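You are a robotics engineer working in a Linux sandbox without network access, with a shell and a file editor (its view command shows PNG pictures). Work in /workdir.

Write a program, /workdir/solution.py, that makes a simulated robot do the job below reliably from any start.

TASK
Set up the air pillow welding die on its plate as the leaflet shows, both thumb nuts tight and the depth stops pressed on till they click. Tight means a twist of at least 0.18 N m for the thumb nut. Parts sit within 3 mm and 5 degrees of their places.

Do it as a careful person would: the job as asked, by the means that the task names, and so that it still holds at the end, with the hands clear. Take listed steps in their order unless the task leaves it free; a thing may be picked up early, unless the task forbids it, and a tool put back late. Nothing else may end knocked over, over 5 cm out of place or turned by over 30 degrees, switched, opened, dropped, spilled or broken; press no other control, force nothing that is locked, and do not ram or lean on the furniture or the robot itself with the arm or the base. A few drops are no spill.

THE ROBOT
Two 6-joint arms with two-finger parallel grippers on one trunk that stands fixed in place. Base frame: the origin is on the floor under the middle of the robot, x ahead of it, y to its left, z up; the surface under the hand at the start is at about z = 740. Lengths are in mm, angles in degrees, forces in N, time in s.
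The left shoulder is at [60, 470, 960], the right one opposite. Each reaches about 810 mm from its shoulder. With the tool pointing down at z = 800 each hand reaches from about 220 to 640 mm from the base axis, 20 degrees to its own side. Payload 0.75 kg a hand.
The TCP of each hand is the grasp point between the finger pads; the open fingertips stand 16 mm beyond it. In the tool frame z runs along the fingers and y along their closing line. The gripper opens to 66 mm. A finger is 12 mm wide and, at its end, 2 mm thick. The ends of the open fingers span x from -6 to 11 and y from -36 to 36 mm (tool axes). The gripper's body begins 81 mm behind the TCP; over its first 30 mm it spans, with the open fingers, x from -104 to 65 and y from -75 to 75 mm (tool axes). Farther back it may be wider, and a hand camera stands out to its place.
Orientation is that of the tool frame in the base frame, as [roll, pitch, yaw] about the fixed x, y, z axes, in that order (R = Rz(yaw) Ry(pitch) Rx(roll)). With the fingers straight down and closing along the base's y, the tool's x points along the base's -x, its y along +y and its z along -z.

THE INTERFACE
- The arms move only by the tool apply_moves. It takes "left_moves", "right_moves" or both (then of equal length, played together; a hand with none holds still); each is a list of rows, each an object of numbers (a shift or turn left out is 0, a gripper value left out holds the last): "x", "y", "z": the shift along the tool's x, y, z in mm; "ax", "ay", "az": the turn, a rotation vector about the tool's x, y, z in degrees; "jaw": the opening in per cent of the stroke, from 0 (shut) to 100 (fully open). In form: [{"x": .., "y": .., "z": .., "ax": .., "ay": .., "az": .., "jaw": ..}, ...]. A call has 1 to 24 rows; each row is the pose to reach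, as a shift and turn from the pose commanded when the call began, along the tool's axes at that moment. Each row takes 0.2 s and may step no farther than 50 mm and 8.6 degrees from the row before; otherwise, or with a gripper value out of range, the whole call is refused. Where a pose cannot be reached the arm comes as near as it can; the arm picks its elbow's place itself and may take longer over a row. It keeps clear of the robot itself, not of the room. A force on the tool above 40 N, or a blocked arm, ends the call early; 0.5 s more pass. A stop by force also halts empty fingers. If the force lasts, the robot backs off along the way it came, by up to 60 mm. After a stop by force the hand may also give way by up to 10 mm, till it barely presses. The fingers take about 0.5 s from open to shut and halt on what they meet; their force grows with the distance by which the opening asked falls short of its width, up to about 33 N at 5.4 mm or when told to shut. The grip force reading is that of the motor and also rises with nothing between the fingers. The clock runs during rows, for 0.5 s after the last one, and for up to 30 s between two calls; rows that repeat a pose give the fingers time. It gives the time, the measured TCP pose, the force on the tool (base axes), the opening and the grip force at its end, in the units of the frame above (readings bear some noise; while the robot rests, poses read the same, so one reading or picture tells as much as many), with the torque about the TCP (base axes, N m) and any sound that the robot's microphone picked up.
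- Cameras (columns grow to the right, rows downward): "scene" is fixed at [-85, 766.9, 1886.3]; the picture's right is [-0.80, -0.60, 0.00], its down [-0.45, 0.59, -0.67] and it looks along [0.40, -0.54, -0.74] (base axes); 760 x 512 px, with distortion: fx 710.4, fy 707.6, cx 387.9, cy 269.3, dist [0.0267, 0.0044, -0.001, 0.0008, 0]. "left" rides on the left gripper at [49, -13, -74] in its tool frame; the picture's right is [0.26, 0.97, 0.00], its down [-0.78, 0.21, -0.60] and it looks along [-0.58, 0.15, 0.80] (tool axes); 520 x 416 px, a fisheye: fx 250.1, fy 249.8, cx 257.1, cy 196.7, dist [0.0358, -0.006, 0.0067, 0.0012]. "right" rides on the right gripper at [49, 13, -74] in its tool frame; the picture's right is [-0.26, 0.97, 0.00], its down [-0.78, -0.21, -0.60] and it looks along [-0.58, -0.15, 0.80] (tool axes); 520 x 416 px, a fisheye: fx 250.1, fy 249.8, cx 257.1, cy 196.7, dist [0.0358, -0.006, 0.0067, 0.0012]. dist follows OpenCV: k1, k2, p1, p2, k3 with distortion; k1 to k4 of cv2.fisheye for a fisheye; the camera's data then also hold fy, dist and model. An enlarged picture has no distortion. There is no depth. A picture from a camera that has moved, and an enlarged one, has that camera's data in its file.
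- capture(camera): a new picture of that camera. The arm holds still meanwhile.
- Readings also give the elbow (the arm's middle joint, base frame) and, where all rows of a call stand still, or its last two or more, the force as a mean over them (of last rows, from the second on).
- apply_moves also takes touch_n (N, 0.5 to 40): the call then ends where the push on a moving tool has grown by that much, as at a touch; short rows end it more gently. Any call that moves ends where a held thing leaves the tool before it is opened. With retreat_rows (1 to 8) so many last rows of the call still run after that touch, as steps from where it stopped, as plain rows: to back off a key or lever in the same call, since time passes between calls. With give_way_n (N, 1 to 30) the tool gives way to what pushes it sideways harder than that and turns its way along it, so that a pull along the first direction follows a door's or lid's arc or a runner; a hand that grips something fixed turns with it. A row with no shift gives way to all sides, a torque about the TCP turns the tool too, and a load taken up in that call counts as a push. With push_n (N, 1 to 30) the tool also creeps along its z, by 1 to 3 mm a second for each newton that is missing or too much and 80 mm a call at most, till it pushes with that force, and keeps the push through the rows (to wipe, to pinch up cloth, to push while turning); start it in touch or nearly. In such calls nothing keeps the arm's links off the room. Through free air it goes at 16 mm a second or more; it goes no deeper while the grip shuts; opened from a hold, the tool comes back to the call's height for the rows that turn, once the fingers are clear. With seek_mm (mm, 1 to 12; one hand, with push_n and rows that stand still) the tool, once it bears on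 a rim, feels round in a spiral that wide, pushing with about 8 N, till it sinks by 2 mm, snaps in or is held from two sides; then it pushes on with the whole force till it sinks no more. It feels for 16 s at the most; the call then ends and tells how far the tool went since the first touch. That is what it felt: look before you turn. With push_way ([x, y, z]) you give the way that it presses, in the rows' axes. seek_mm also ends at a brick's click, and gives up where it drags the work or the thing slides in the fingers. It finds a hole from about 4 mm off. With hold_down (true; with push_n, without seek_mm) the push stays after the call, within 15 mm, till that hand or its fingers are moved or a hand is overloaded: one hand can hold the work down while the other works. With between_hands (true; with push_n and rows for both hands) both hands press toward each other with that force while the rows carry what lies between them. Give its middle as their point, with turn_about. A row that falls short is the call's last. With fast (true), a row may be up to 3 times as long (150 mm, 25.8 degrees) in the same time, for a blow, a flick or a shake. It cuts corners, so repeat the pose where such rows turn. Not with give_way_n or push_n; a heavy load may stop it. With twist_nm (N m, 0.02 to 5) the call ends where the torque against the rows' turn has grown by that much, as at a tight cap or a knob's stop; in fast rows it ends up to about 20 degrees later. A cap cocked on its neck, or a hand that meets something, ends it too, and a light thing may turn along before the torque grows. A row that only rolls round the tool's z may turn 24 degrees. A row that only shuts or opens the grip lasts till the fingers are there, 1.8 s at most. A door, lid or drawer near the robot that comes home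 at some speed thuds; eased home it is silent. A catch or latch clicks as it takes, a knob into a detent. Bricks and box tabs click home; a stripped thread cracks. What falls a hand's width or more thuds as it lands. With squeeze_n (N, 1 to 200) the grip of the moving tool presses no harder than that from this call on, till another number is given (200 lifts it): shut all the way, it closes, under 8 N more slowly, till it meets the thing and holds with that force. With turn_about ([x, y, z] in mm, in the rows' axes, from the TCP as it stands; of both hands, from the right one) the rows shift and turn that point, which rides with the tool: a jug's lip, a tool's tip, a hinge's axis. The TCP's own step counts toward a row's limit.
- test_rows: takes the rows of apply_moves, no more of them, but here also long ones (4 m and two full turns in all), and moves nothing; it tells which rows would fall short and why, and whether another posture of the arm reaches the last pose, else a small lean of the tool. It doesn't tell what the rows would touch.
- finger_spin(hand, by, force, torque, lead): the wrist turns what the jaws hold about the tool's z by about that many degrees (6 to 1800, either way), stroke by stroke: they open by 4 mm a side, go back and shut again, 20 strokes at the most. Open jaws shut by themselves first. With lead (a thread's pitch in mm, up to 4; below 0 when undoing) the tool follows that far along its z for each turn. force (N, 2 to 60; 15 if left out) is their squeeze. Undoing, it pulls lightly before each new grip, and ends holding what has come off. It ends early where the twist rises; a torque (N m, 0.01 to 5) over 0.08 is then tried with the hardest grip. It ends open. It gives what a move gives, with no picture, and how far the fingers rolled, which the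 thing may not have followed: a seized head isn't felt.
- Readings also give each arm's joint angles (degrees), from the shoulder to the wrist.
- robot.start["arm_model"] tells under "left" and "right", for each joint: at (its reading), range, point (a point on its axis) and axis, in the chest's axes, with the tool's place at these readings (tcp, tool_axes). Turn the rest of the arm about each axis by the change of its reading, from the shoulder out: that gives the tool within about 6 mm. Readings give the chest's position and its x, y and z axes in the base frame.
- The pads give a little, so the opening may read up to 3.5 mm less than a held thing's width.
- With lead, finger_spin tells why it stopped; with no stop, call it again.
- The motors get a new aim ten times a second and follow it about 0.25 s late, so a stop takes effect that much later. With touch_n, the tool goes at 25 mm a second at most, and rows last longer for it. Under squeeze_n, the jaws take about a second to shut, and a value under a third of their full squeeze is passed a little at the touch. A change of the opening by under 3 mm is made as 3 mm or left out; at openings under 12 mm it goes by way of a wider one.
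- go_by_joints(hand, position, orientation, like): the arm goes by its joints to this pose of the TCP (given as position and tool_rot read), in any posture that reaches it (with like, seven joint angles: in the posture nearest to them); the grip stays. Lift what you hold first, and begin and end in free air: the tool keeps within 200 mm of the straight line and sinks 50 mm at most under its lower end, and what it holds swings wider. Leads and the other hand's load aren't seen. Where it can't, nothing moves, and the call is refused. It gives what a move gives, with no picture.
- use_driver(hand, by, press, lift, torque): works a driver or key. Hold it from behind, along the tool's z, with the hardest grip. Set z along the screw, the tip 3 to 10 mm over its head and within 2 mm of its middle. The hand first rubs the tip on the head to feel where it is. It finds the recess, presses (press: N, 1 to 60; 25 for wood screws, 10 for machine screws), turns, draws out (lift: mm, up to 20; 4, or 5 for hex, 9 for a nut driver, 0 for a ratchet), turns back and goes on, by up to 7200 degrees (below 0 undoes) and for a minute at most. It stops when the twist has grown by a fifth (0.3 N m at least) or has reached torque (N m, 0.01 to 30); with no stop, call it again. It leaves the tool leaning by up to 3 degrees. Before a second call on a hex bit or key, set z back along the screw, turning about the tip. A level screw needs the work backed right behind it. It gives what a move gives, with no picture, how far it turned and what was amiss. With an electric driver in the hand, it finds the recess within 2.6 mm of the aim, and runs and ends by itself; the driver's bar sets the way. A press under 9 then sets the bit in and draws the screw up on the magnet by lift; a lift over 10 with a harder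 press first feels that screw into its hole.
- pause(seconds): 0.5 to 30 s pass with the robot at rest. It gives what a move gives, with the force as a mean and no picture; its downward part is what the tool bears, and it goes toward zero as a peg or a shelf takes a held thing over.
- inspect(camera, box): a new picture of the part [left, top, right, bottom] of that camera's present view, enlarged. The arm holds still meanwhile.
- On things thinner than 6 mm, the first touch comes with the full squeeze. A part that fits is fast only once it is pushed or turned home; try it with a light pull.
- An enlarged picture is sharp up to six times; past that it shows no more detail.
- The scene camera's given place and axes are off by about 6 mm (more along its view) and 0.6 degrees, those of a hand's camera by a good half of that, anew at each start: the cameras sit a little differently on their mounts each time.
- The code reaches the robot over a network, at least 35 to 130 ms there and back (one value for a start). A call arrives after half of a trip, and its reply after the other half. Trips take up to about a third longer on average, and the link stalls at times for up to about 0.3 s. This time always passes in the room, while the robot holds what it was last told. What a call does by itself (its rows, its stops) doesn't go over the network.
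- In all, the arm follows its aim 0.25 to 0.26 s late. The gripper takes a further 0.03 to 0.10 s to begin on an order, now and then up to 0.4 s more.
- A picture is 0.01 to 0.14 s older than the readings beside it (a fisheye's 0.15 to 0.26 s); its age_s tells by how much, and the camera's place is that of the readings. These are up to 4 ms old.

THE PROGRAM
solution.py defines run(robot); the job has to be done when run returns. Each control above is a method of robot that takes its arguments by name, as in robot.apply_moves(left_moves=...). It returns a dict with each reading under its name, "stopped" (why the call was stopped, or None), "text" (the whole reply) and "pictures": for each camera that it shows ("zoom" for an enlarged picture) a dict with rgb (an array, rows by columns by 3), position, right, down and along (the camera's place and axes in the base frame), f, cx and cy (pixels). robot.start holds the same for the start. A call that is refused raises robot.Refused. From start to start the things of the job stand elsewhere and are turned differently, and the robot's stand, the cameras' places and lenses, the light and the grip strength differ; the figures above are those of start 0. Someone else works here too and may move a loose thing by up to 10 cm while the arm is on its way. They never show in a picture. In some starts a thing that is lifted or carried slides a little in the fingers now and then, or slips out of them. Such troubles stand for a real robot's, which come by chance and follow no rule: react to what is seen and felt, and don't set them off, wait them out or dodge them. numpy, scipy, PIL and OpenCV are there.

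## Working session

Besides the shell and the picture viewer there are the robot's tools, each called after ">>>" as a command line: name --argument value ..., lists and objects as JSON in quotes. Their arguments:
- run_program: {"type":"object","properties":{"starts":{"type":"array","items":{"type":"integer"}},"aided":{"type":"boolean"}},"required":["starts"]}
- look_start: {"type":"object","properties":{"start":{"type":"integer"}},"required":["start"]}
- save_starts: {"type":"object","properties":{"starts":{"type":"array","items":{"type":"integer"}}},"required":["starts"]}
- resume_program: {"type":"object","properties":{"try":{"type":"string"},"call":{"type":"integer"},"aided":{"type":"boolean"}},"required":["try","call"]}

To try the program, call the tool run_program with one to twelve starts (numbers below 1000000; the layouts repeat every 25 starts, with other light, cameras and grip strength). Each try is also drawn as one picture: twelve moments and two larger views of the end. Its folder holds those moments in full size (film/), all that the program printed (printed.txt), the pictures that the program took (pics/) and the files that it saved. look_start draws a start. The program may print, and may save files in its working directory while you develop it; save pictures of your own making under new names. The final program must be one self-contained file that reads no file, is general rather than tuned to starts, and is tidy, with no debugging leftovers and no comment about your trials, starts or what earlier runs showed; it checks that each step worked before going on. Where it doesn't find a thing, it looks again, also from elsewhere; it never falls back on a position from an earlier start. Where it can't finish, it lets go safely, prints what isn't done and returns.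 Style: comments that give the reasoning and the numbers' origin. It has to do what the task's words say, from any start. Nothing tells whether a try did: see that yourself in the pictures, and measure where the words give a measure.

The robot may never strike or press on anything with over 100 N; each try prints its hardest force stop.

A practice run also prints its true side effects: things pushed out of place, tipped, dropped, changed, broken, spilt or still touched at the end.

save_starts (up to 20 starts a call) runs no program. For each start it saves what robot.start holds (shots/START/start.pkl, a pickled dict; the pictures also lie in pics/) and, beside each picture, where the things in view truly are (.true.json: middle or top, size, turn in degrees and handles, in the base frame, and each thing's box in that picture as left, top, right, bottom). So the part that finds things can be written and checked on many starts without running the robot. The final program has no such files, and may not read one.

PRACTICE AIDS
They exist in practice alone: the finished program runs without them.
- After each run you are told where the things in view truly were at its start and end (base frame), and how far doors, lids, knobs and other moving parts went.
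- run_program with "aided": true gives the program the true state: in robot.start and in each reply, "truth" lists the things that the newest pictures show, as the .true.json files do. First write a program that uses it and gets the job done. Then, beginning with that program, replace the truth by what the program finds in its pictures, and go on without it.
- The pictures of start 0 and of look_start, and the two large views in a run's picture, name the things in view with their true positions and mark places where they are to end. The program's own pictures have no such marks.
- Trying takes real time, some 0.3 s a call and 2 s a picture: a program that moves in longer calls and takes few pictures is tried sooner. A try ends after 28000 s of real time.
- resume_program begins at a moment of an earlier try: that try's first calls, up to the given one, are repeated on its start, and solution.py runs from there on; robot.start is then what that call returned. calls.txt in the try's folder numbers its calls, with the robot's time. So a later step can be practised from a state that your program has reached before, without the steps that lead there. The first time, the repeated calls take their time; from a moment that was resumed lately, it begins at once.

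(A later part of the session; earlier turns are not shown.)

```bash
cd /workdir; cat src/vis.py
```

```text
# ---------------------------------------------------------------- shapes
class Piece:
    """A convex lump of one colour: its planes (for rays) and edges (for outlines)."""
    def __init__(self, points, colour):
        self.points, self.colour = np.array(points, float), colour
        hull = ConvexHull(self.points)
        self.planes, face = np.unique(np.round(hull.equations, 4) + 0.0, axis=0, return_inverse=True)
        face = face.ravel()
        edges = [(s[k - 1], s[k - 2], face[i], face[j])
                 for i, s in enumerate(hull.simplices) for k, j in enumerate(hull.neighbors[i])
                 if j > i and face[i] != face[j]]
        self.edges = np.array(edges)
        self.middle = (self.points.min(0) + self.points.max(0)) / 2
        self.radius = np.linalg.norm(self.points - self.middle, axis=1).max()


def box(x0, x1, y0, y1, z0, z1, colour, bevel=0.0):
    lo, hi = np.minimum([x0, y0, z0], [x1, y1, z1]), np.maximum([x0, y0, z0], [x1, y1, z1])
    signs = np.array([[i, j, k] for i in (-1, 1) for j in (-1, 1) for k in (-1, 1)])
    return Piece([(lo + hi) / 2 + s * ((hi - lo) / 2 - bevel * (1 - e)) for s in signs for e in np.eye(3)], colour)


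def peg(x, y, r, z0, z1, colour, top=0.0, foot=0.0):
    a = np.radians(np.arange(0, 360, 10))
    rings = [(r - foot, z0), (r, z0 + foot), (r, z1 - top), (r - top, z1)]
    return Piece([(x + q * np.cos(t), y + q * np.sin(t), z) for q, z in rings for t in a], colour)


def hole(x, r, z):
    """The mouth of a hole, as a thin disc that is darker than the face around it."""
    return peg(x, 0, r, z - 0.1, z + 0.02, 'hole')


def arc_wall(x, y, r0, r1, z0, z1, n=9):
    a = np.radians(np.linspace(0, 90, n + 1))
    return [Piece([(x + r * np.cos(t), y + r * np.sin(t), z) for r in (r0, r1) for t in a[i:i + 2] for z in (z0, z1)],
                  'brass') for i in range(n)]


def rule(half):
    return [box(-half, half, -7.85, 7.85, 0, 8, 'brass', 1.1), box(-half, half, -2.85, 2.85, 6, 34, 'brass', 0.7)]


def finger(side):
    """One finger in the tip frame at zero opening: a wedge whose face toes in by 6 degrees, and its round root."""
    wedge = [(5, 0, 0), (-5, 0, 0), (5, 1.5, 0), (-5, 1.5, 0),
             (19.9, 5, -50), (-23, 5, -50), (14.6, 24.3, -50), (-23, 24.3, -50)]
    root = [(x, y, z) for x in (-23, 14) for y, z in ((5, -50), (24, -50), (31, -56), (34, -66), (30, -88), (9, -88))]
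    return [Piece([(x, side * y, z) for x, y, z in part], 'dark') for part in (wedge, root)]


FINGERS = {side: finger(side) for side in (-1, 1)}
# The rest of the hand in the tip frame: the fingers' rail, the camera in use, and the block opposite to it.
HAND_BODY = [box(-24, 18, -75, 75, -118, -90, 'dark'), box(32, 60, -26, 26, -110, -86, 'dark'),
             box(-124, -20, -27, 27, -152, -106, 'dark'), box(-30, 30, -40, 40, -230, -116, 'dark')]
SHAPES = {
    'corner': [box(-17, 17, -17, 17, 0, 8, 'brass', 1.1)] + arc_wall(-17, -17, 23, 29, 6, 34),
    'long': rule(102.8),
    'short': rule(47.8),
    'ring': [peg(0, 0, 15, 0, 26, 'brass', 0.7, 1.2), hole(0, 11, 26)],
    'button': [peg(0, 0, 9, 0, 26, 'brass', 0.7, 1.2), hole(0, 4.3, 26)],
    'bar': [box(-71, 71, -10, 10, 0, 10, 'blue', 0.3), hole(0, 4.9, 10), hole(45, 3.7, 10), hole(-45, 3.7, 10)],
    'nut': [peg(0, 0, 12.8, 0, 14, 'red', 1.4, 1.4), hole(0, 4.2, 14)],
    'stop': [peg(0, 0, 9, 0, 24, 'pale', 0.8, 0.8)],
    # The plate's outer sides mirror the mat, so they count as green.
    'plate': [box(-99, 99, -171, 171, 0, 10, 'pale')]
             + [box(83.5 * s, 99.8 * s, -171.8, 171.8, 9, 18, 'pale') for s in (-1, 1)]
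             + [box(-90, 90, 138.5 * s, 171.8 * s, 9, 18, 'pale') for s in (-1, 1)]
             + [box(99.8 * s, 100 * s, -172, 172, 0, 17.8, 'green') for s in (-1, 1)]
             + [box(-100, 100, 171.8 * s, 172 * s, 0, 17.8, 'green') for s in (-1, 1)]
             + [box(-66.5, 66.5, -103.5, 103.5, 9, 18, 'pale'), box(-48.5, 48.5, -121.5, 121.5, 9, 18, 'pale')]
             + [peg(x, y, 3, 17, 26, 'dark', 1.4) for x in (-45, 45) for y in (-55, 55)]
             + [peg(x, 0, 4, 17, 30, 'dark', 1.3) for x in (-42, 0, 42)]
             + [peg(50 * s, 156 * s, 4, 17, 30, 'dark', 1.3) for s in (-1, 1)]
             + [peg(-26, 99, 10.6, 17, 28, 'dark', 1.3)]
             + [peg(0, y, 4, 17, 39, 'pale', 1.2) for y in (-55, 55)],
}


# ---------------------------------------------------------------- pictures
class View:
    """A picture with its lens; `pose` is where the camera is believed to be."""
    def __init__(self, picture, camera_pose=None, mat=None):
        self.rgb = picture['rgb'].astype(np.float32)
        self.f = np.array([picture['f'], picture.get('fy', picture['f'])])
        self.c = np.array([picture['cx'], picture['cy']])
        self.model, self.dist = picture.get('model'), picture.get('dist')
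        axes = np.stack([picture[k] for k in ('right', 'down', 'along')], 1)
        self.given = pose(Rot.from_matrix(axes).as_matrix(), picture['position'])
        self.pose = self.given if camera_pose is None else camera_pose
        self.zoom, self.fingers = self.f[0] / 250, []
        self.gain = np.float32([0.6, 1, 0.85] / (table_colour(self.rgb) if mat is None else mat))

    def project(self, P):
        P = (P - self.pose[:3, 3]) @ self.pose[:3, :3]
        r = np.maximum(np.hypot(P[..., 0], P[..., 1]), 1e-9)
        t = np.minimum(np.arctan2(r, P[..., 2]), 1.4)
        if self.model == 'fisheye':
            t = t * np.polyval([*self.dist[::-1], 1], t * t)
        else:
            t = np.tan(t)
        return self.c + self.f * P[..., :2] * (t / r)[..., None]

    def at(self, uv):
        uv = uv.astype(np.float32)
        return cv2.remap(self.rgb, uv[..., 0], uv[..., 1], cv2.INTER_LINEAR)

    def inside(self, uv, margin=3):
        h, w = self.rgb.shape[:2]
        ok = (uv > margin).all(-1) & (uv[..., 0] < w - 1 - margin) & (uv[..., 1] < h - 1 - margin)
        if self.model == 'fisheye':
            ok &= np.linalg.norm(uv - self.c, axis=-1) < 258
        return ok


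def first_hits(eye, rays, bodies):
    """Distance and colour of what each ray from `eye` meets first among bodies (pieces, pose)."""
    depth, colour = np.full(len(rays), np.inf), np.full(len(rays), 'green', dtype=object)
    for pieces, T in bodies:
        o, d = move(inv(T), eye), rays @ T[:3, :3]
        for p in pieces:
            to = p.middle - o
            near = np.flatnonzero(to @ to - np.maximum(d @ to, 0) ** 2 < p.radius ** 2 + 1)
            if not len(near):
                continue
            slope = d[near] @ p.planes[:, :3].T
            slope[slope == 0] = 1e-12
            t = -(p.planes[:, :3] @ o + p.planes[:, 3]) / slope
            enter, leave = np.where(slope < 0, t, -np.inf).max(1), np.where(slope > 0, t, np.inf).min(1)
            hit = (enter < leave) & (enter > 0) & (enter < depth[near])
            depth[near[hit]], colour[near[hit]] = enter[hit], p.colour
    return depth, colour


def outline(view, bodies, others=(), spacing=4.0):
    """Visible points where the bodies' colour should end: places, outward normals, colours in and out."""
    eye = view.pose[:3, 3]
    P, N, inner = [], [], []
    for pieces, T in bodies:
        o = move(inv(T), eye)
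        for p in pieces:
            front = p.planes[:, :3] @ o + p.planes[:, 3] > 0
            e = p.edges[front[p.edges[:, 2]] != front[p.edges[:, 3]]]
            if not len(e):
                continue
            a, along = p.points[e[:, 0]], p.points[e[:, 1]] - p.points[e[:, 0]]
            angle = np.linalg.norm(unit(a + along - o) - unit(a - o), axis=1)
            ends = np.r_[0, np.cumsum(angle)]
            at = np.arange(0.5, ends[-1] * view.f[0] / spacing) * spacing / view.f[0]
            i = np.minimum(np.searchsorted(ends, at) - 1, len(e) - 1)
            q = a[i] + along[i] * ((at - ends[i]) / angle[i])[:, None]
            n = unit(np.cross(along[i], q - o))
            n *= np.sign(((q - p.points.mean(0)) * n).sum(1))[:, None]
            P.append(move(T, q)), N.append(n @ T[:3, :3].T)
            inner += [p.colour] * len(q)
    if not P:
        return [np.zeros(0)] * 4
    P, N, inner = np.vstack(P), np.vstack(N), np.array(inner, dtype=object)
    keep = view.inside(view.project(P))
    P, N, inner = P[keep], N[keep], inner[keep]
    far = np.linalg.norm(P - eye, axis=1)
    px = (far / view.f[0])[:, None]
    everything = list(bodies) + list(others)
    d_out, outer = first_hits(eye, unit(P + 1.5 * px * N - eye), everything)
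    d_in, seen = first_hits(eye, unit(P - 0.7 * px * N - eye), everything)
    keep = (seen == inner) & (outer != inner) & (d_out > far - 1.5) & (np.isfinite(d_in))
    return P[keep], N[keep], inner[keep], outer[keep]


def table_colour(rgb):
    """Mean colour of the green mat, which serves as the reference for white balance and brightness."""
    c = rgb[::4, ::4].reshape(-1, 3).astype(float)
    mat = c[(c[:, 0] < 0.78 * c[:, 1]) & (c[:, 2] < 1.02 * c[:, 1]) & (c[:, 2] > 0.65 * c[:, 1]) & (c[:, 1] > 50)]
    return np.median(mat, axis=0) if len(mat) > 50 else None


def likeness(c):
    """How much each white-balanced colour (the mat reads 0.6, 1, 0.85) looks like each material, 0 to 1."""
    r, g, b = c[..., 0] + 0.02, c[..., 1] + 0.02, c[..., 2] + 0.02
    v, rg, bg = np.maximum(np.maximum(r, g), b), np.log(r / g), np.log(b / g)
    step = lambda x, at, width: expit((x - at) / width)
    lit = step(v, 0.3, 0.05)
    red = step(rg, 0.6, 0.08) * step(bg, -0.6, 0.1)
    blue = step(bg, 0.26, 0.04) * step(-rg, 0.16, 0.04)
    brass = step(-bg, 0.4, 0.06) * step(rg, -0.4, 0.06) * (1 - red) * step(v, 0.12, 0.02)
    rest = (1 - red) * (1 - blue) * (1 - brass)
    green = rest * step(-rg, 0.27, 0.05)
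    return {'red': red, 'blue': blue, 'brass': brass, 'green': green * step(v, 0.2, 0.04),
            'pale': (rest - green) * step(v, 0.45, 0.08), 'dark': (rest - green * lit) * step(-v, -0.55, 0.08)}


def find_edges(view, P, N, inner, outer, span):
    """Searches `span` px along each outline normal for the step from the inner to the outer colour."""
    uv = view.project(P)
    t = unit(view.project(P + 0.1 * np.cross(N, unit(P - view.pose[:3, 3]))) - uv)
    n = np.stack([t[:, 1], -t[:, 0]], 1)
    n *= np.sign((n * (view.project(P + 0.1 * N) - uv)).sum(1))[:, None]
    s = np.arange(-span - 3, span + 3.1, 0.5)
    line = uv[:, None] + n[:, None] * s[:, None]
    c = sum(view.at(line + k * t[:, None]) for k in (-1, 0, 1)) / 3 * view.gain
    like = likeness(c)
    like['hole'] = np.clip(1.6 - 2 * c.sum(2) / (c.sum(2).max(1, keepdims=True) + 0.01), 0, 1)
    # Seen at a grazing angle over the plate, brass mirrors it and is only a little yellower than the plate is.
    blueness = np.log((c[..., 2] + 0.05) / (c[..., 0] + 0.05))
    tinted = expit((blueness.max(1, keepdims=True) - blueness - 0.13) / 0.025) * (outer == 'pale')[:, None]
    like['brass'] = np.maximum(like['brass'], tinted)
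    is_in, is_out = np.zeros(c.shape[:2]), np.zeros(c.shape[:2])
    for name, m in like.items():
        is_in[inner == name], is_out[outer == name] = m[inner == name], m[outer == name]
    slope = np.linalg.norm(c[:, 2:] - c[:, :-2], axis=2)[:, 4:-4]
    fits = np.clip(is_in[:, 1:-9] - is_in[:, 9:-1], 0, 1) * (0.3 + 0.7 * is_out[:, 9:-1]) * view.inside(line[:, 5:-5])
    s = s[5:-5]
    score = fits * np.sqrt(slope) * np.exp(-0.5 * (s / span) ** 2)
    i = 1 + np.argmax(score[:, 1:-1], axis=1)
    k = np.arange(len(P))
    # The centre of the colour slope around the best step gives the edge to a fraction of a pixel.
    j = np.clip(i[:, None] + np.arange(-3, 4), 0, len(s) - 1)
    w = slope[k[:, None], j] ** 3 + 1e-12
    at = (w * s[j]).sum(1) / w.sum(1)
    # Light spills over into the darker side, by about 0.3 px at a black and white edge.
    inside, outside = c[k, i].sum(1), c[k, i + 10].sum(1)
    at -= 0.4 * (inside - outside) / (inside + outside + 0.1)
    return uv + n * at[:, None], n, fits[k, i] > 0.2


class Fit:
    """Pose of a rigid thing, with its covariance (own axes; mm, degrees) and the share of its outline found."""
    def __init__(self, T, cov, share, count):
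        self.T, self.cov, self.share, self.count = T, cov, share, count


def fit_pose(views, group, T0, sigma, others=(), spans=(12, 6, 3, 2), start=None):
    """Fits a group of (pieces, offset) to the pictures, beginning at T0, which is trusted to `sigma`."""
    T, swell = T0 if start is None else start, 0.0
    # A seventh unknown lets all edges lie a little wide or narrow, as gloss makes them: 0.2 mm is likely.
    prior = block_diag(np.diag(1 / np.square(sigma)) if np.ndim(sigma) == 1 else np.linalg.inv(sigma), 1 / 0.2 ** 2)
    for span in spans:
        seen, total = [], 0
        for view in views:
            P, N, inner, outer = outline(view, [(p, T @ o) for p, o in group], view.fingers + list(others))
            total += len(P)
            if len(P):
                uv, n, ok = find_edges(view, P, N, inner, outer, span * view.zoom ** 0.7)
                seen.append((view, move(inv(T), P[ok]), uv[ok], n[ok]))
        if sum(len(s[1]) for s in seen) < 6:
            return Fit(T, np.linalg.inv(prior)[:6, :6], 0.0, 0)
        for scale in (span / 2, span / 3, span / 4, span / 5):
            J, res, w = [], [], []
            for view, Q, uv, n in seen:
                at = view.project(move(T, Q))
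                g = np.stack([((view.project(move(T, Q + 0.05 * e)) - at) * n).sum(1) / 0.05 for e in np.eye(3)], 1)
                J.append(np.c_[g, np.radians(np.cross(Q, g)), np.linalg.norm(g, axis=1)])
                res.append(((at - uv) * n).sum(1) + swell * J[-1][:, 6])
                w.append(1 / (view.zoom * (1 + (res[-1] / (scale * view.zoom ** 0.7)) ** 2)) ** 2)
            J, res, w = np.vstack(J), np.concatenate(res), np.concatenate(w)
            # Neighbouring points share their errors, so each counts as good to 1 px of the whole picture only.
            H = J.T @ (w[:, None] * J) + prior
            change = -np.linalg.solve(H, J.T @ (w * res) + prior @ np.r_[twist(inv(T0) @ T), swell])
            T, swell = T @ untwist(change[:6]), swell + change[6]
    good = sum(int((np.abs(r) < 1.2 * view.zoom ** 0.4).sum())
               for (view, *_), r in zip(seen, np.split(res, np.cumsum([len(s[1]) for s in seen]))))
    fit = Fit(T, np.linalg.inv(H)[:6, :6], good / total, good)
    fit.seen, fit.res, fit.w, fit.swell = seen, res, w, swell  # dev
    return fit
```

```bash
cd /workdir; cat src/core.py
```

```text
# ---------------------------------------------------------------- calibration
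class Calibration:
    """Kalman filter over each arm's errors and the plate's place, fed by what the hand cameras see.

    Per arm: six joint offsets, the camera's shift and turn on its mount, and a shift of the shoulder.
    The table top at z = 740 fixes the height and the level of the frame.
    """
    ARM = [1.0, 1.2, 1.2, 2, 2, 2] + [3.5] * 3 + [0.35] * 3 + [4] * 3
    AT = {'left': 0, 'right': 15}

    def __init__(self, start):
        self.x = np.zeros(33)
        self.P = np.diag(np.square(self.ARM * 2 + [20, 20, 5]))
        self.mount = {h: inv(read_pose(start, h)) @ View(start['pictures'][h], mat=np.ones(3)).given for h in SIDE}

    def errors(self, hand, x=None):
        return (self.x if x is None else x)[self.AT[hand]:][:15]

    def tip(self, hand, q, x=None):
        e = self.errors(hand, x)
        return pose(p=e[12:]) @ fk(hand, q + e[:6]) @ TIP

    def camera_in_tip(self, hand, x=None):
        return inv(TIP) @ self.mount[hand] @ untwist(self.errors(hand, x)[6:12])

    def camera(self, hand, q, x=None):
        return self.tip(hand, q, x) @ self.camera_in_tip(hand, x)

    def joints(self, hand, T):
        """Joint readings at which the tip truly is at T."""
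        e = self.errors(hand)
        return ik(hand, pose(p=-e[12:]) @ T @ inv(TIP)) - e[:6]

    def plate(self, x=None):
        x = self.x if x is None else x
        return pose(rz(x[32]), (x[30], x[31], TABLE))

    def loosen_plate(self, mm, degrees):
        self.P[30:, 30:] += np.diag(np.square([mm, mm, degrees]))

    def slope(self, model, x):
        back = inv(model(x))
        return np.stack([twist(back @ model(x + 0.01 * e)) / 0.01 for e in np.eye(len(x))], 1)

    def doubt(self, model, noise):
        """Covariance of the pose that `model` predicts, with the `noise` that no parameter explains."""
        J = self.slope(model, self.x)
        return J @ self.P @ J.T + np.diag(np.square(noise))

    def learn(self, model, noise, seen, cov):
        """Takes in a pose that was fitted with doubt(model, noise) as its prior."""
        x = self.x
        for _ in range(2):
            J = self.slope(model, x)
            S = J @ self.P @ J.T + np.diag(np.square(noise))
            K = self.P @ J.T @ np.linalg.inv(S)
            x = self.x + K @ (twist(inv(model(x)) @ seen) + J @ (x - self.x))
        w, V = np.linalg.eigh(S - cov)
        self.x, self.P = x, self.P - K @ (V * np.maximum(w, 0)) @ V.T @ K.T


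# ---------------------------------------------------------------- arms
class Trouble(Exception):
    """A step did not work out."""


class Arm:
    """One arm, moved by the true pose of the middle of its fingertips."""
    GIVE = np.array([0.72, 0.24, 0.22, 0.7, 0.7, 2.0])  # degrees by which each joint yields to 1 N m

    def __init__(self, rig, hand):
        self.rig, self.hand, self.cal = rig, hand, rig.cal
        self.aim = self.goal = self.q
        self.mat = self.lens = self.load = None
        self.force = np.zeros(3)

    def joints_at(self, T):
        """The pose reading resolves the joints more finely than their own readings do."""
        coarse, fine = read_q(self.rig.reading, self.hand), ik(self.hand, T)
        return fine if np.abs(fine - coarse).max() < 2 else coarse

    @property
    def q(self):
        return self.joints_at(read_pose(self.rig.reading, self.hand))

    @property
    def tip(self):
        return self.cal.tip(self.hand, self.q)

    @property
    def width(self):
        return self.rig.reading[self.hand + '_width']

    def sag(self, q):
        """Degrees by which the joints yield to the weight of arm and load, and to the work that the tip pushes on."""
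        at = lambda q: (fk(self.hand, q) @ TIP)[:3, 3] / 1000
        levers = np.array([at(q + 0.01 * e) - at(q) for e in np.eye(6)]) / np.radians(0.01)
        upper = UPPER @ [np.cos(np.radians(q[1])), np.sin(np.radians(q[1]))]
        fore = FORE * np.cos(np.radians(q[1] + q[2] - 90))
        # The hand weighs like 0.25 kg at the tip, and the links add their own share.
        weight = 9.81 * (0.25 + (self.load.mass if self.load else 0))
        links = [0, 0.0031 * upper + 0.0016 * fore - 0.18, 0.0015 * fore - 0.08, 0, 0, 0]
        return links - self.GIVE * (levers @ (self.force + [0, 0, weight]))

    def play(self, q):
        """Degrees by which friction lets each joint rest to either side of that; the shoulder's grows with its load."""
        return np.array([0.24, 0.33 + 0.35 * abs(self.sag(q)[1]), 0.32, 0.08, 0.08, 0.22])

    def joints_for(self, T):
        q = self.cal.joints(self.hand, T)
        if np.isnan(q).any():
            raise Trouble('a pose is out of reach')
        return q

    def send(self, aim):
        T = fk(self.hand, aim)
        try:
            reply = self.rig.call('go_by_joints', hand=self.hand, position=T[:3, 3].tolist(),
                                  orientation=Rot.from_matrix(T[:3, :3]).as_euler('xyz', degrees=True).tolist(),
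                                  like=np.insert(aim, 2, 0).tolist())
        except self.rig.robot.Refused:  # as it is for a wide turn of the wrist
            return self.rows(self.between(self.aim, aim, 45))
        return self.sent(aim, reply)

    def between(self, a, b, pace):
        """Joint angles from a to b, in rows of at most `pace` mm and 8 degrees."""
        poses = [fk(self.hand, q) for q in np.linspace(a, b, 9)]
        steps = np.array([twist(inv(P) @ Q) for P, Q in zip(poses, poses[1:])]).reshape(-1, 2, 3)
        count = 8 * (np.linalg.norm(steps, axis=2) / [pace, 8]).max()
        return list(np.linspace(a, b, int(count) + 2)[1:])

    def sent(self, aim, reply):
        self.aim = aim
        if reply['stopped']:
            self.aim = self.goal = self.q
        return self.checked(reply)

    def checked(self, reply):
        if self.load and self.width < self.load.hold.width - 4:  # the pads give by 3.5 mm at most
            kind, self.load = self.load.kind, None
            raise Trouble(f'a {kind} has slipped out of the fingers')
        return reply

    def rows(self, aims, jaw=None, **options):
        """Plays joint angles as rows, in calls short enough to turn the tool by less than half a turn."""
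        while True:
            back, rows = inv(fk(self.hand, self.aim)), []
            for aim in aims[:22]:
                rows.append(dict(zip(('x', 'y', 'z', 'ax', 'ay', 'az'), twist(back @ fk(self.hand, aim)).round(3).tolist())))
                if jaw is not None:
                    rows[-1]['jaw'] = jaw
            reply = self.sent(aim, self.rig.call('apply_moves', **{self.hand + '_moves': rows}, **options))
            aims = aims[22:]
            if reply['stopped'] or not len(aims):
                return reply

    def go(self, T):
        """Goes to T, aiming beyond it by what sag and friction will take away."""
        self.goal = goal = self.joints_for(T)
        self.force = np.zeros(3)
        return self.send(goal - self.sag(goal) + (self.play(goal) + [0, 0, 0.18, 0, 0, 0.08]) * np.clip((goal - self.q) / 0.3, -1, 1))

    def step(self, T, gain=0.8):
        """A short move to T: each joint's aim takes up its slack, then adds the way and most of the last miss."""
        q, goal = self.q, self.joints_for(T)
        d = goal - self.goal + gain * (self.goal - q)
        way = np.sign(d) * (np.abs(d) > 0.03)
        self.goal = goal
        self.send(self.aim + way * np.maximum(0.87 * self.play(q) + way * (q - self.aim - self.sag(q)), 0) + d)
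        return self.rest()

    def glide(self, stops, pace=4):
        """Moves through stops, each a pose and a force to push with there.

        Every joint takes up its slack in a row of its own before it has to move, or the tip would swerve.
        """
        aims, here = [self.aim], self.q - self.sag(self.q)
        for T, self.force in stops:
            self.goal = self.joints_for(T)
            there = self.goal - self.sag(self.goal)
            slack = self.play(self.goal) * np.clip((there - here) / 0.1, -1, 1)
            aims += self.between(aims[-1], here + slack, 45) + self.between(here + slack, there + slack, pace)
            here = there
        return self.rows(aims[1:] + aims[-1:])

    def miss(self, T, points=np.zeros((1, 3))):
        """How far the worst of some points of the tip frame is from its place: sideways, and too high."""
        d = move(self.tip, points) - move(T, points)
        return np.linalg.norm(d[:, :2], axis=1).max(), d[:, 2].mean()

    def settle(self, T, sideways, height, points=np.zeros((1, 3)), tries=12):
        for _ in range(tries):
            off, high = self.miss(T, points)
            if off < sideways and abs(high) < height:
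                return True
            self.step(T)
            sideways *= 1.04
        return False

    def jaws(self, opening, **options):
        return self.rows([self.aim], jaw=float(np.clip(opening / 0.66, 0, 100)), **options)

    def roll(self, spin, **options):
        """Turns the wrist alone to the angle `spin`, in rows of under 24 degrees."""
        self.goal = np.r_[self.goal[:5], spin]
        count = int(abs(spin - self.aim[5]) / 23.5) + 1
        return self.rows(np.linspace(self.aim, np.r_[self.aim[:5], spin], count + 1)[1:], **options)

    def rest(self):
        return self.checked(self.rig.call('pause', seconds=0.5))  # the joints are still coming to rest when a move returns

    def look(self, at=None, size=0):
        """The whole picture, or an enlarged one of `size` mm around the point `at`, with the camera's true pose."""
        if at is None:
            time.sleep(0.3)  # a fisheye's picture is up to 0.26 s old
            picture = self.rig.call('capture', camera=self.hand)['pictures'][self.hand]
            mat = table_colour(picture['rgb'])
            self.mat, self.lens = self.mat if mat is None else mat, picture
        else:
            whole = View(self.lens, self.cal.camera(self.hand, self.q), self.mat)
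            half = np.clip(size * whole.f[0] / np.linalg.norm(at - whole.pose[:3, 3]) / 2, 44, 200)
            u, v = np.clip(whole.project(at), half, np.array(whole.rgb.shape[1::-1]) - half)
            box = [int(u - half), int(v - half), int(u + half), int(v + half)]
            picture = self.rig.call('inspect', camera=self.hand, box=box)['pictures']['zoom']
        view = View(picture, mat=self.mat)
        view.hand, view.width = self.hand, self.width
        view.q = self.joints_at(view.given @ inv(self.cal.mount[self.hand]))
        return self.rig.place(view)


def fingers(tip, width):
    return [(FINGERS[s], tip @ pose(p=(0, s * width / 2, 0))) for s in (-1, 1)]


class Rig:
    def __init__(self, robot):
        self.robot, self.reading, self.sounds = robot, robot.start, ''
        self.cal = Calibration(robot.start)
        self.arms = {h: Arm(self, h) for h in SIDE}

    def call(self, name, **options):
        reply = getattr(self.robot, name)(**options)
        if 'left_position' in reply:
            self.reading = reply
        self.sounds += str(reply.get('heard', ''))
        return reply

    def place(self, view):
        """Gives a view the pose that the calibration now holds for it."""
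        view.tip = self.cal.tip(view.hand, view.q)
        view.pose = view.tip @ self.cal.camera_in_tip(view.hand)
        view.fingers = fingers(view.tip, view.width)
        return view

    def see_fingers(self, view):
        """The fingertips in the picture tell how the camera sits on its mount."""
        model, noise = (lambda x: inv(self.cal.camera_in_tip(view.hand, x))), [0.3, 0.2, 0.3, 0.15, 0.15, 0.15]
        self.place(view)
        group = [(pieces[:1], T) for pieces, T in fingers(np.eye(4), view.width)]
        view.fingers = [(pieces[1:], T) for pieces, T in view.fingers]
        fit = fit_pose([view], group, view.tip, self.cal.doubt(model, noise), spans=(24, 12, 6, 3, 2))
        if fit.share > 0.5:
            self.cal.learn(model, noise, inv(view.pose) @ fit.T, fit.cov)
        return fit

    def see_plate(self, views, group, others=()):
        """Fits the plate, with what is on it, to pictures from one pose and learns from that."""
        first = views[0]
        model = lambda x: inv(self.cal.camera(first.hand, first.q, x)) @ self.cal.plate(x)
        noise = [0.5, 0.5, 0.6, 0.1, 0.1, 0.1]
        for view in views:
            self.place(view)
        doubt = self.cal.doubt(model, noise)
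        spans = (25, 16, 10, 6, 3, 2) if np.trace(doubt[:3, :3]) > 25 else (8, 4, 2, 2)
        fit = fit_pose(views, group, self.cal.plate(), doubt, others, spans)
        if fit.share > 0.5 and fit.count > 40:
            seen = inv(first.pose) @ fit.T
            self.cal.learn(model, noise, seen, fit.cov)
            for view in views:
                self.place(view)
            fit.T = first.pose @ seen
        return fit
```

```bash
cd /workdir; cat src/job1.py src/job2.py
```

```text
# ---------------------------------------------------------------- finding things
CELL = 2.0
ON_TABLE = [8, 8, 0.7, 0.3, 0.3, 12]


def clear_of_fingers(view):
    mask = np.ones(view.rgb.shape[:2], np.uint8)
    for pieces, T in view.fingers:
        for p in pieces:
            a, b = p.points[p.edges[:, 0]], p.points[p.edges[:, 1]]
            uv = view.project(move(T, np.vstack([a + (b - a) * k for k in np.linspace(0, 1, 6)])))
            cv2.fillConvexPoly(mask, cv2.convexHull(uv.astype(np.int32)), 0)
    return cv2.erode(mask, np.ones((7, 7)))


def votes(views, P):
    """For each material, in how many views each of the points P shows it."""
    total = {}
    for view in views:
        uv = view.project(P).astype(np.float32)
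        sample = lambda image: cv2.remap(image.astype(np.float32), uv[..., 0], uv[..., 1], cv2.INTER_LINEAR)
        weight = view.inside(uv) * sample(clear_of_fingers(view)) * (np.linalg.norm(P - view.pose[:3, 3], axis=-1) < 480)
        like = likeness(view.rgb * view.gain)
        like['green'] *= view.rgb[..., 1] * view.gain[1] > 0.45  # the robot's black parts mirror the mat dimly
        for name, image in like.items():
            total[name] = total.get(name, 0) + weight * sample(image)
    return total


def best_views(views, point, count=3):
    """The views that show a point nearest and clear of the fingers."""
    def worth(view):
        uv = view.project(point + np.array([[0, 0, 0], [12, 0, 0], [-12, 0, 0], [0, 12, 0], [0, -12, 0], [0, 0, 20]]))
        uv = uv[view.inside(uv, 8)].astype(int)
        return clear_of_fingers(view)[uv[:, 1], uv[:, 0]].sum() / np.linalg.norm(point - view.pose[:3, 3])
    return sorted(views, key=worth, reverse=True)[:count]


def guesses(colour, centre, length, angle):
    """Kinds and poses that could make a blob of that colour and length."""
    for kind, pieces in SHAPES.items():
        size = np.ptp(np.vstack([p.points for p in pieces]), axis=0)
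        if kind != 'plate' and pieces[0].colour == colour and 0.6 * size[0] - 6 < length < 1.3 * size[0] + 25:
            for turn in range(0, 360, 45) if kind == 'corner' else (0,):
                yield kind, pose(rz(angle + turn), centre)


def identify(views, colour, cells, others):
    """The kind and pose that fit a blob best, or None."""
    (x, y), (a, b), angle = cv2.minAreaRect(cells.astype(np.float32))
    centre = np.array([x, y, TABLE])
    near = best_views(views, centre + [0, 0, 8])
    fits = [(fit_pose(near, [(SHAPES[kind], np.eye(4))], T, ON_TABLE, others, (10, 5, 3, 2)), kind)
            for kind, T in guesses(colour, centre, max(a, b), angle + 90 * (b > a))]
    fits = [(fit, kind) for fit, kind in fits if fit.count > 15]
    return max(fits, key=lambda f: f[0].share) if fits else None


# ---------------------------------------------------------------- planning
def cloud(pieces, step):
    """Points all over the pieces' surface."""
    points = []
    for p in pieces:
        axes = [np.linspace(a, b, int((b - a) / step) + 2) for a, b in zip(p.points.min(0), p.points.max(0))]
        grid = np.stack(np.meshgrid(*axes), -1).reshape(-1, 3)
        depth = (grid @ p.planes[:, :3].T + p.planes[:, 3]).max(1)
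        points += [grid[(depth < 0.01) & (depth > -step)], p.points]
        if len(p.edges) < 40:
            points += [np.linspace(a, b, int(np.linalg.norm(b - a) / step) + 2) for a, b in p.points[p.edges[:, :2]]]
    return np.vstack(points)


CLOUDS = {kind: cloud(pieces, 1.7) for kind, pieces in SHAPES.items()}
FINGER_CLOUD = {s: cloud(FINGERS[s][:1], 3.5) for s in (-1, 1)}
ROOT_CLOUD = {s: cloud(FINGERS[s][1:], 10) for s in (-1, 1)}
BODY_CLOUD = cloud(HAND_BODY, 14)


class Relief:
    """The height of all that stands on the table, also widened by some safety margins."""
    CORNER, SIZE = np.array([100.0, -700.0]), (450, 700)

    def __init__(self, bodies, clutter=None):
        top = np.full(self.SIZE, TABLE, np.float32) if clutter is None else clutter.copy()
        for kind, T in bodies:
            P = move(T, CLOUDS[kind])
            np.maximum.at(top, self.cells(P), P[:, 2].astype(np.float32))
        self.top = {r: cv2.dilate(top, cv2.getStructuringElement(cv2.MORPH_ELLIPSE, (r + 1, r + 1))) for r in (2, 6, 12, 24)}

    @classmethod
    def cells(cls, P):
        return tuple(np.clip(np.rint((P[..., :2] - cls.CORNER) / CELL).astype(int), 0, np.array(cls.SIZE) - 1).T)

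    @classmethod
    def grid(cls):
        return np.stack(np.meshgrid(*map(np.arange, cls.SIZE), indexing='ij'), -1) * CELL + cls.CORNER

    def gap(self, P, margin):
        return (P[:, 2] - self.top[margin][self.cells(P)]).min()


def hand_points(width):
    shift = {s: np.array([0, s * width / 2, 0]) for s in (-1, 1)}
    return (np.vstack([FINGER_CLOUD[s] + shift[s] for s in shift]),
            np.vstack([ROOT_CLOUD[s] + shift[s] for s in shift] + [BODY_CLOUD]))


class Hold:
    """A way to hold a part: the tip's pose in the part's frame, the width there and the opening to come with."""
    def __init__(self, point, azimuth, tilt, width, extra=0.0):
        self.T, self.tilt, self.width, self.extra = pose(tool(azimuth, tilt), point), tilt, width, extra
        self.points = {spare: hand_points(width + spare) for spare in (7, 14)}


HOVER = 55  # a part this high clears the others, which are 34 mm high at most, by 21 mm
TILTS = (0, 8, -8, 16, -16, 24, -24, 32, -32, 38, 44, 50)
# The fingertips reach well down a part, so that it may slide a little and still be held.
HOLDS = {
    'corner': [Hold((1.4, 1.4, 19), a, t, 6, abs(t) / 16) for a in (135, -45) for t in TILTS[:5]],
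    'long': [Hold((0, 0, 14 + abs(t) / 15), 0, t, 6) for t in TILTS],
    'short': [Hold((0, 0, 14 + abs(t) / 15), 0, t, 6) for t in TILTS],
    'ring': [Hold((0, 0, 7 + abs(t) / 15), 0, t, 30) for t in TILTS],
    'button': [Hold((0, 0, 7 + abs(t) / 15), 0, t, 18) for t in TILTS],
    'stop': [Hold((0, 0, 7 + abs(t) / 15), 0, t, 18) for t in TILTS],
    'bar': [Hold((0, 0, 3 + abs(t) / 15), 0, t, 20) for t in TILTS],
    'nut': [Hold((-2.6, 0, 3), 0, 0, 25)] + [Hold((0, 0, 3 + abs(t) / 15), 0, t, 25) for t in TILTS[1:]],
}
LIKE_AFTER = {'corner': 360, 'long': 180, 'short': 180, 'bar': 180}  # the other parts are round
TURNS = {kind: np.array([pose(rz(a)) for a in range(0, 360, LIKE_AFTER.get(kind, 10))]) for kind in HOLDS}


class Step:
    """A part's pose over its seat: tipped by `angle` towards `way`, about the point `pivot` mm along that way,
    which is shifted along it and raised. The hand pushes along the way and downward with so many newtons."""
    def __init__(self, way, pivot, angle, shift, height, along=0.0, down=0.0):
        way = unit(np.r_[way[:2], 0.0])
        self.T = pose(rotm(angle * np.cross([0, 0, 1], way)), (pivot + shift) * way + [0, 0, height]) @ pose(p=-pivot * way)
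        self.angle, self.force = angle, along * way - [0, 0, down]


PIN_TOP = {'ring': 10, 'button': 12, 'stop': 12, 'bar': 21, 'nut': 11}  # over the seat


def way_in(kind, hand, seat):
    """The stages by which a part goes onto its seat. Each is a list of steps, the first of which is in free air.

    Pockets and holes are square-edged and only 0.6 to 1 mm wider than what goes in, which is less than the
    arms can hit. So a part comes in tipped and some 2.5 mm off, dips its low edge in, is pushed up against the
    wall or pin and then set level. It is tipped towards the shoulder, since that saves reach.
    """
    inward = move(inv(seat), SHOULDER[hand])
    across = np.array([0, np.sign(inward[1])])
    stage = lambda way, pivot, *steps: [Step(way, pivot, *step) for step in steps]
    level = (4, 0.5, 1.5, 3, 4), (0, 0.3, 0, 1.5, 5)
    if kind == 'corner':
        return [stage((1, 1), 24, (10, -3.2, 12), (10, -3.2, 3.5, 0, 1.5), (10, 0.5, 3, 4, 1.5), *level)]
    if kind in ('long', 'short'):  # lengthwise first, to get between the corners' walls
        half = CLOUDS[kind][:, 0].max()
        pitch = np.degrees(5.5 / half)
        return [stage((1, 0), half, (pitch, -3.5, 38), (pitch, -3.5, 29.5), (pitch, 1, 29.5, 2), (0, 1, 27, 1, 2), (0, 0, 19)),
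                stage(across, 8, (12, -2.5, 12), (12, -2.5, 5, 0, 1.5), (12, 0.5, 4.5, 4, 1.5), *level)]
    top = PIN_TOP[kind]
    on = (15, 2.3, top + 3), (15, 2.3, top - 0.5, 0, 1.5), (15, 0, top - 2, -2.5, 1.5), (5, 0, top - 3, -1.5, 2.5)
    if kind == 'bar':  # between the long rules, onto the stud, then from one side of the stud to the other over the two pins
        return [stage(across, 0, (15, 2.3, 31), *on, (0, 0, 14, -0.5, 1), (0, 0.5, 10, 2), (0, 0.5, 8, 2, 2), (0, -0.5, 7, -3, 2), (0, 0, 0, 0, 4))]
    return [stage(inward, 0, *on, (0, 0, top - 4, -0.5, 3), *[(0, 0, 0, 0, 3)] * (kind in ('ring', 'button')))]


class Place:
    """Where a part belongs in the plate's frame, and how the part lies there once it is in."""
    def __init__(self, kind, x, y, z, yaw=0):
        self.kind, self.T, self.seat = kind, pose(rz(yaw), (x, y, z)), None


def leaflet():
    """The places in the leaflet's order."""
    return ([Place('corner', 66 * i, 121 * j, 10, yaw) for i, j, yaw in ((1, 1, 0), (-1, 1, 90), (-1, -1, 180), (1, -1, -90))]
            + [Place('long', 75 * s, 0, 10, -90 * s) for s in (1, -1)]
            + [Place('short', 0, 130 * s, 10, 90 - 90 * s) for s in (1, -1)]
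            + [Place('ring', -26, 99, 18)]
            + [Place('button', x, 0, 18) for x in (0, 42, -42)]
            + [Place('bar', 0, y, 18) for y in (55, -55)]
            + [Place('nut', 0, y, 28) for y in (55, -55)]
            + [Place('stop', 50 * s, 156 * s, 18) for s in (1, -1)])


def strain(q):
    """How awkward postures are: a straight elbow or wrist, or a joint near its end."""
    _, shoulder, elbow, roll, pitch, spin = np.moveaxis(q, -1, 0)
    over = lambda x: np.maximum(x, 0)
    fine = (shoulder < 66) & (elbow > 32) & (elbow < 170) & (pitch > 10) & (pitch < 120) & (abs(roll) < 165) & (abs(spin) < 165)
    return np.where(fine, over(50 - elbow) / 12 + over(25 - pitch) / 8 + over(abs(spin) - 145) / 10 + abs(roll) / 60, np.inf)


class Planner:
    """Rates ways for a hand to stand at a part, among the other things."""
    def __init__(self, cal, relief, kind):
        self.cal, self.relief, self.kind, self.turns = cal, relief, kind, TURNS[kind]

    def effort(self, hand, hold, T):
        """What a hold costs, obstacles aside, in each like turn of a part at T (or at each of a stack of poses)."""
        tips = T[..., None, :, :] @ (self.turns @ hold.T)
        return strain(self.cal.joints(hand, tips)) + 6 * (1 - tips[..., 2, 2] ** 2) + hold.extra

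    def crowding(self, hand, hold, tip, spare):
        """What it costs to be close to other things, or to be at the end of reach just above."""
        tips, body = (move(tip, P) for P in hold.points[spare])
        if self.relief.gap(tips, 2) < 0.5 or self.relief.gap(body, 6) < 6:
            return np.inf
        return (1.0 * (self.relief.gap(tips, 6) < 0.5) + 0.3 * (self.relief.gap(tips, 12) < 0.5)
                + 1.0 * (self.relief.gap(body, 12) < 14) + 0.1 * strain(self.cal.joints(hand, lifted(tip, HOVER))))

    def rate(self, hand, hold, T, seating):
        """The best of the part's like turns for this hold: its cost, and the part's pose in that turn."""
        poses = [T] + ([T @ max(way_in(self.kind, hand, T)[-1][::-1], key=lambda step: step.angle).T] if seating else [])
        best, efforts = (np.inf, None), self.effort(hand, hold, np.array(poses)).mean(0)
        for i in np.argsort(efforts):
            if efforts[i] >= best[0]:
                break
            cost = efforts[i] + max(self.crowding(hand, hold, P @ self.turns[i] @ hold.T, 7 if seating else 14) for P in poses)
            if cost < best[0]:
                best = cost, T @ self.turns[i]
        return best

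    def ways(self, grips, T, seating=False):
        """Cost and pose for each of the grips (hand, hold) that can work on a part at T."""
        rated = {grip: self.rate(*grip, T, seating) for grip in grips}
        return {grip: way for grip, way in rated.items() if way[0] < np.inf}

    def least(self, ways, spots):
        """For each spot, a lower bound of the cost of a carry between there and one of the ways."""
        return np.min([cost + self.effort(*grip, spots).min(-1) for grip, (cost, _) in ways.items()], axis=0)


class Carry:
    def __init__(self, cost, hand=None, hold=None, start=None, end=None):
        self.cost, self.hand, self.hold, self.start, self.end = cost, hand, hold, start, end


def best_carry(takes, puts):
    options = [Carry(takes[k][0] + puts[k][0], *k, takes[k][1], puts[k][1]) for k in takes if k in puts]
    return min(options, key=lambda c: c.cost, default=Carry(np.inf))
```

```bash
cd /workdir; cat src/job3.py src/dev.py; cat exp.py
```

```text
# ---------------------------------------------------------------- the bench
class Part:
    def __init__(self, kind, T):
        self.kind, self.T = kind, T


def alone(kind):
    return [(SHAPES[kind], np.eye(4))]


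def stand(hand, x, y, z, azimuth=0, tilt=0):
    """A pose given for the left hand, mirrored for the right one."""
    return pose(tool(azimuth * SIDE[hand], tilt), (x, y * SIDE[hand], z))


NOTHING = np.zeros((0, 3))
PARK = (280, 480, 960)
PLATE_LOOKS = [(350, 150, 950), (440, 250, 950), (500, 130, 860, -45), (480, 140, 880, -130), (520, 40, 880, -60, 25)]
TABLE_LOOKS = [(560, 270, 950), (680, 330, 900, -20, 30), (600, 430, 930, 0, 15), (470, 440, 950), (330, 430, 950),
               (300, 280, 950, 20)]


class Bench:
    """What stands where, and how the arms get about without touching it."""
    def __init__(self, robot):
        self.rig = Rig(robot)
        self.cal, self.arms = self.rig.cal, self.rig.arms
        self.loose, self.places = [], leaflet()
        self.clutter = self.free = self.home = None

    def seated(self):
        return [(p.kind, self.cal.plate() @ p.seat) for p in self.places if p.seat is not None]

    def bodies(self, skip=None, plate=True):
        return ([(p.kind, p.T) for p in self.loose if p is not skip] + self.seated()
                + [('plate', self.cal.plate())] * plate)

    def shapes(self, point, skip=None, plate=True):
        """The bodies that may hide something around a point."""
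        return [(SHAPES[kind], T) for kind, T in self.bodies(skip, plate) if np.linalg.norm(T[:3, 3] - point) < 300]

    def relief(self, skip=None):
        return Relief(self.bodies(skip), self.clutter)

    def see_plate(self, views, held=()):
        fit = self.rig.see_plate(views, alone('plate'), self.shapes(self.cal.plate()[:3, 3], plate=False) + list(held))
        note('plate', share=fit.share, count=fit.count, x=self.cal.x.copy())  # dev
        return fit.share > 0.5 and fit.count > 40

    def find_plate(self, view):
        """Searches a picture for a pale rectangle of the plate's size with mat around it."""
        P = np.dstack([Relief.grid()[::3, ::3], np.full((150, 234), TABLE + 16)])
        seen, scores = votes([view], P), []
        offsets = np.stack(np.meshgrid(*[np.arange(-38, 39) * 3 * CELL] * 2, indexing='ij'), -1)
        for yaw in range(-90, 90, 4):
            out = (np.abs(offsets @ rz(yaw)[:2, :2]) - [100, 172]).max(-1)
            score = sum(cv2.filter2D(image, -1, mask / mask.sum(), borderType=cv2.BORDER_CONSTANT) for image, mask in (
                (seen['pale'] + seen['brass'] - seen['green'], (out < 0) & (out > -40)),
                (seen['green'] - seen['pale'], (out > 0) & (out < 25))))
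            scores.append((score.max(), *P[np.unravel_index(score.argmax(), score.shape)][:2], yaw))
        before = self.cal.x.copy(), self.cal.P.copy()
        self.cal.x[30:] = max(scores)[1:]
        self.cal.P[30:], self.cal.P[:, 30:] = 0, 0
        self.cal.loosen_plate(20, 5)
        if self.see_plate([view]):
            return True
        self.cal.x, self.cal.P = before
        return False

    def orient_plate(self, views):
        """Only the dark boss, or the valve ring on it, tells the plate's ends apart."""
        seen = votes(views, move(self.cal.plate(), np.array([[[-26, 99, 24], [26, -99, 24]]])))
        boss = (seen['dark'] + seen['brass'] - seen['pale'])[0]
        self.cal.x[32] = wrap(self.cal.x[32] + 180 * (boss[0] < boss[1]))

    def calibrate_cameras(self):
        for hand, arm in self.arms.items():
            arm.go(stand(hand, *PARK))
        for arm in self.arms.values():
            arm.jaws(66)
            self.rig.see_fingers(arm.look())
            arm.jaws(20)
            self.rig.see_fingers(arm.look(arm.tip[:3, 3], 60))
            arm.jaws(66)

    def survey(self):
        """Looks at the plate, which also calibrates the arms, and then over all the table."""
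        views = []
        for hand, arm in self.arms.items():
            for look in PLATE_LOOKS + TABLE_LOOKS:
                arm.go(stand(hand, *look))
                views.append(arm.look())
                if self.home is None:
                    self.home = self.cal.plate() if self.find_plate(views[-1]) else None
                elif look in PLATE_LOOKS:
                    self.see_plate(views[-1:])
            arm.go(stand(hand, *PARK))
        if self.home is None:
            raise Trouble('the plate is not to be seen')
        views = [self.rig.place(view) for view in views]
        self.orient_plate(views)
        self.home = self.cal.plate()
        self.scan(views)

    def scan(self, views):
        """Finds the loose parts, the bare mat and the clutter: a spot is taken if no view shows mat there."""
        P = np.dstack([Relief.grid(), np.full(Relief.SIZE, TABLE + 4)])
        seen = votes(views, P)
        off_plate = (np.abs(move(inv(self.cal.plate()), P)[..., :2]) > [104, 176]).any(-1)
        against = {'brass': ('green', 'blue', 'red'), 'blue': ('green', 'red'), 'red': ('green', 'blue'), 'pale': ('green', 'blue', 'red', 'brass')}
        self.loose = []
        for colour, rivals in against.items():
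            mask = (seen[colour] > 1.2) & (sum(seen[r] for r in rivals) < 0.25 * seen[colour]) & off_plate
            mask = cv2.morphologyEx(mask.astype(np.uint8), cv2.MORPH_CLOSE, np.ones((3, 3)))
            count, label = cv2.connectedComponents(cv2.morphologyEx(mask, cv2.MORPH_OPEN, np.ones((3, 3))))
            for cells in (P[label == i][:, :2] for i in range(1, count)):
                found = identify(views, colour, cells, self.shapes(np.r_[cells[0], TABLE])) if 15 < len(cells) < 2000 else None
                note('blob', colour=colour, at=cells.mean(0), n=len(cells), found=found and (found[1], found[0].share, found[0].count))  # dev
                if found and found[0].share > 0.55:
                    self.loose.append(Part(found[1], found[0].T))
        known = Relief(self.bodies()).top[24] > TABLE + 1
        self.free = (seen['green'] > 0.5) | known
        other = (sum(seen.values()) > 0.8) & ~self.free & (P[..., 0] > 320) & (np.abs(P[..., 1]) < 560)
        inward = cv2.distanceTransform(cv2.morphologyEx(other.astype(np.uint8), cv2.MORPH_OPEN, np.ones((3, 3))), cv2.DIST_L2, 3)
        # An unknown thing is taken to be as high as a part at its edge, and to rise inward as the leaflet does.
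        self.clutter = (TABLE + np.minimum(34 * (inward > 0) + 2.5 * CELL * inward, 300)).astype(np.float32)

    def travel(self, arm, T, load=NOTHING):
        """Goes to T by the joints, over higher waypoints where the straight way would come too low."""
        for other in self.arms.values():
            if other is not arm and np.linalg.norm(other.tip[:3, 3] - stand(other.hand, *PARK)[:3, 3]) > 30:
                self.follow(other, stand(other.hand, *PARK))
        self.follow(arm, T, load)

    def follow(self, arm, T, load=NOTHING):
        relief, points = self.relief(), np.vstack([*hand_points(arm.width), load])[::3]

        def clear(a, b):
            qa, qb = arm.joints_for(a), arm.joints_for(b)
            between = np.linspace(qa, qb, int(np.abs(qb - qa).max() / 1.5) + 3)[1:-1]
            return min(relief.gap(move(self.cal.tip(arm.hand, q), points), 12) for q in between) > 12

        def raised(a, height):
            """Higher, and as much nearer to the shoulder as the arm's length calls for."""
            a, inward = lifted(a, height), unit(np.r_[[60, 470 * SIDE[arm.hand]] - a[:2, 3], 0])
            while reach(arm.hand, a @ inv(TIP)) > 590:
                a = pose(p=5 * inward) @ a
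            return a

        here = arm.tip
        for up, down in ((0, 0), (0, 25), (25, 0), (25, 25), (50, 50), (90, 90), (140, 140)):
            stops = [here] + [raised(here, up)] * (up > 0) + [raised(T, down)] * (down > 0) + [T]
            if clear(stops[up > 0], stops[-1 - (down > 0)]):
                break
        for stop in stops[1:]:
            if (arm.glide([(stop, np.zeros(3))], 25) if arm.load else arm.go(stop))['stopped']:
                raise Trouble('the arm was stopped on its way')

LOG=[]; SPY=[]
class Spy:
    def __init__(s,robot,n=0): s.robot=robot; s.start=robot.start; s.Refused=robot.Refused; s.n=n; LOG.append(('start',{},robot.start)); SPY.append(s)
    def __getattr__(s,n):
        def f(**k):
            try: r=getattr(s.robot,n)(**k)
            except s.Refused as e: LOG.append(('refused',k,str(e))); raise
            s.n+=1; q=dict(r); q['n']=s.n
            if 'pictures' in q: q['pictures']={c:{a:(cv2.imencode('.png',b)[1] if a=='rgb' else b) for a,b in p.items()} for c,p in q['pictures'].items()}
            LOG.append((n,k,q)); return r
        return f
def note(tag,**k): k['call']=SPY[0].n if SPY else 0; LOG.append(('note',tag,k))
def freeze(job):
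    import zlib
    rig=job.rig; keep=rig.robot,rig.reading,[a.lens for a in rig.arms.values()]
    rig.robot=None; rig.reading={k:v for k,v in rig.reading.items() if k not in('pictures','truth')}
    for a in rig.arms.values():
        if a.lens is not None: a.lens=dict(a.lens,rgb=np.zeros_like(a.lens['rgb']))
    import io
    class Pk(pickle.Pickler):
        def persistent_id(s,o): return o.__name__ if isinstance(o,type) and o.__module__==Spy.__module__ and globals().get(o.__name__) is o else None
    f=io.BytesIO(); Pk(f).dump(job)
    b=zlib.compress(f.getvalue()); rig.robot,rig.reading=keep[:2]
    for a,l in zip(rig.arms.values(),keep[2]): a.lens=l
    return b
def thaw(b,robot=None):
    import zlib,io
    class U(pickle.Unpickler):
        def persistent_load(s,n): return globals()[n]
    job=U(io.BytesIO(zlib.decompress(b))).load(); job.rig.robot=robot
    return job
def checkpoint(job,name): note('ck',name=name,state=freeze(job))
def run(robot):
    import traceback
    try: exp(Spy(robot,RESUME_CALL))
    except Exception: print(traceback.format_exc()[-900:])
    finally: pickle.dump(LOG,open('log.pkl','wb'))
RESUME_CALL=0; STATE=None
def exp(robot):
    global TRIALS
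    b=thaw(STATE,robot); b.rig.reading=robot.start
    for a in b.arms.values(): a.force=np.zeros(3)
    TRIALS=6
    for i,pl in enumerate(b.places[:5]):
        while pl.seat is None: b.fill(pl)
        checkpoint(b,f'p{i}')
```

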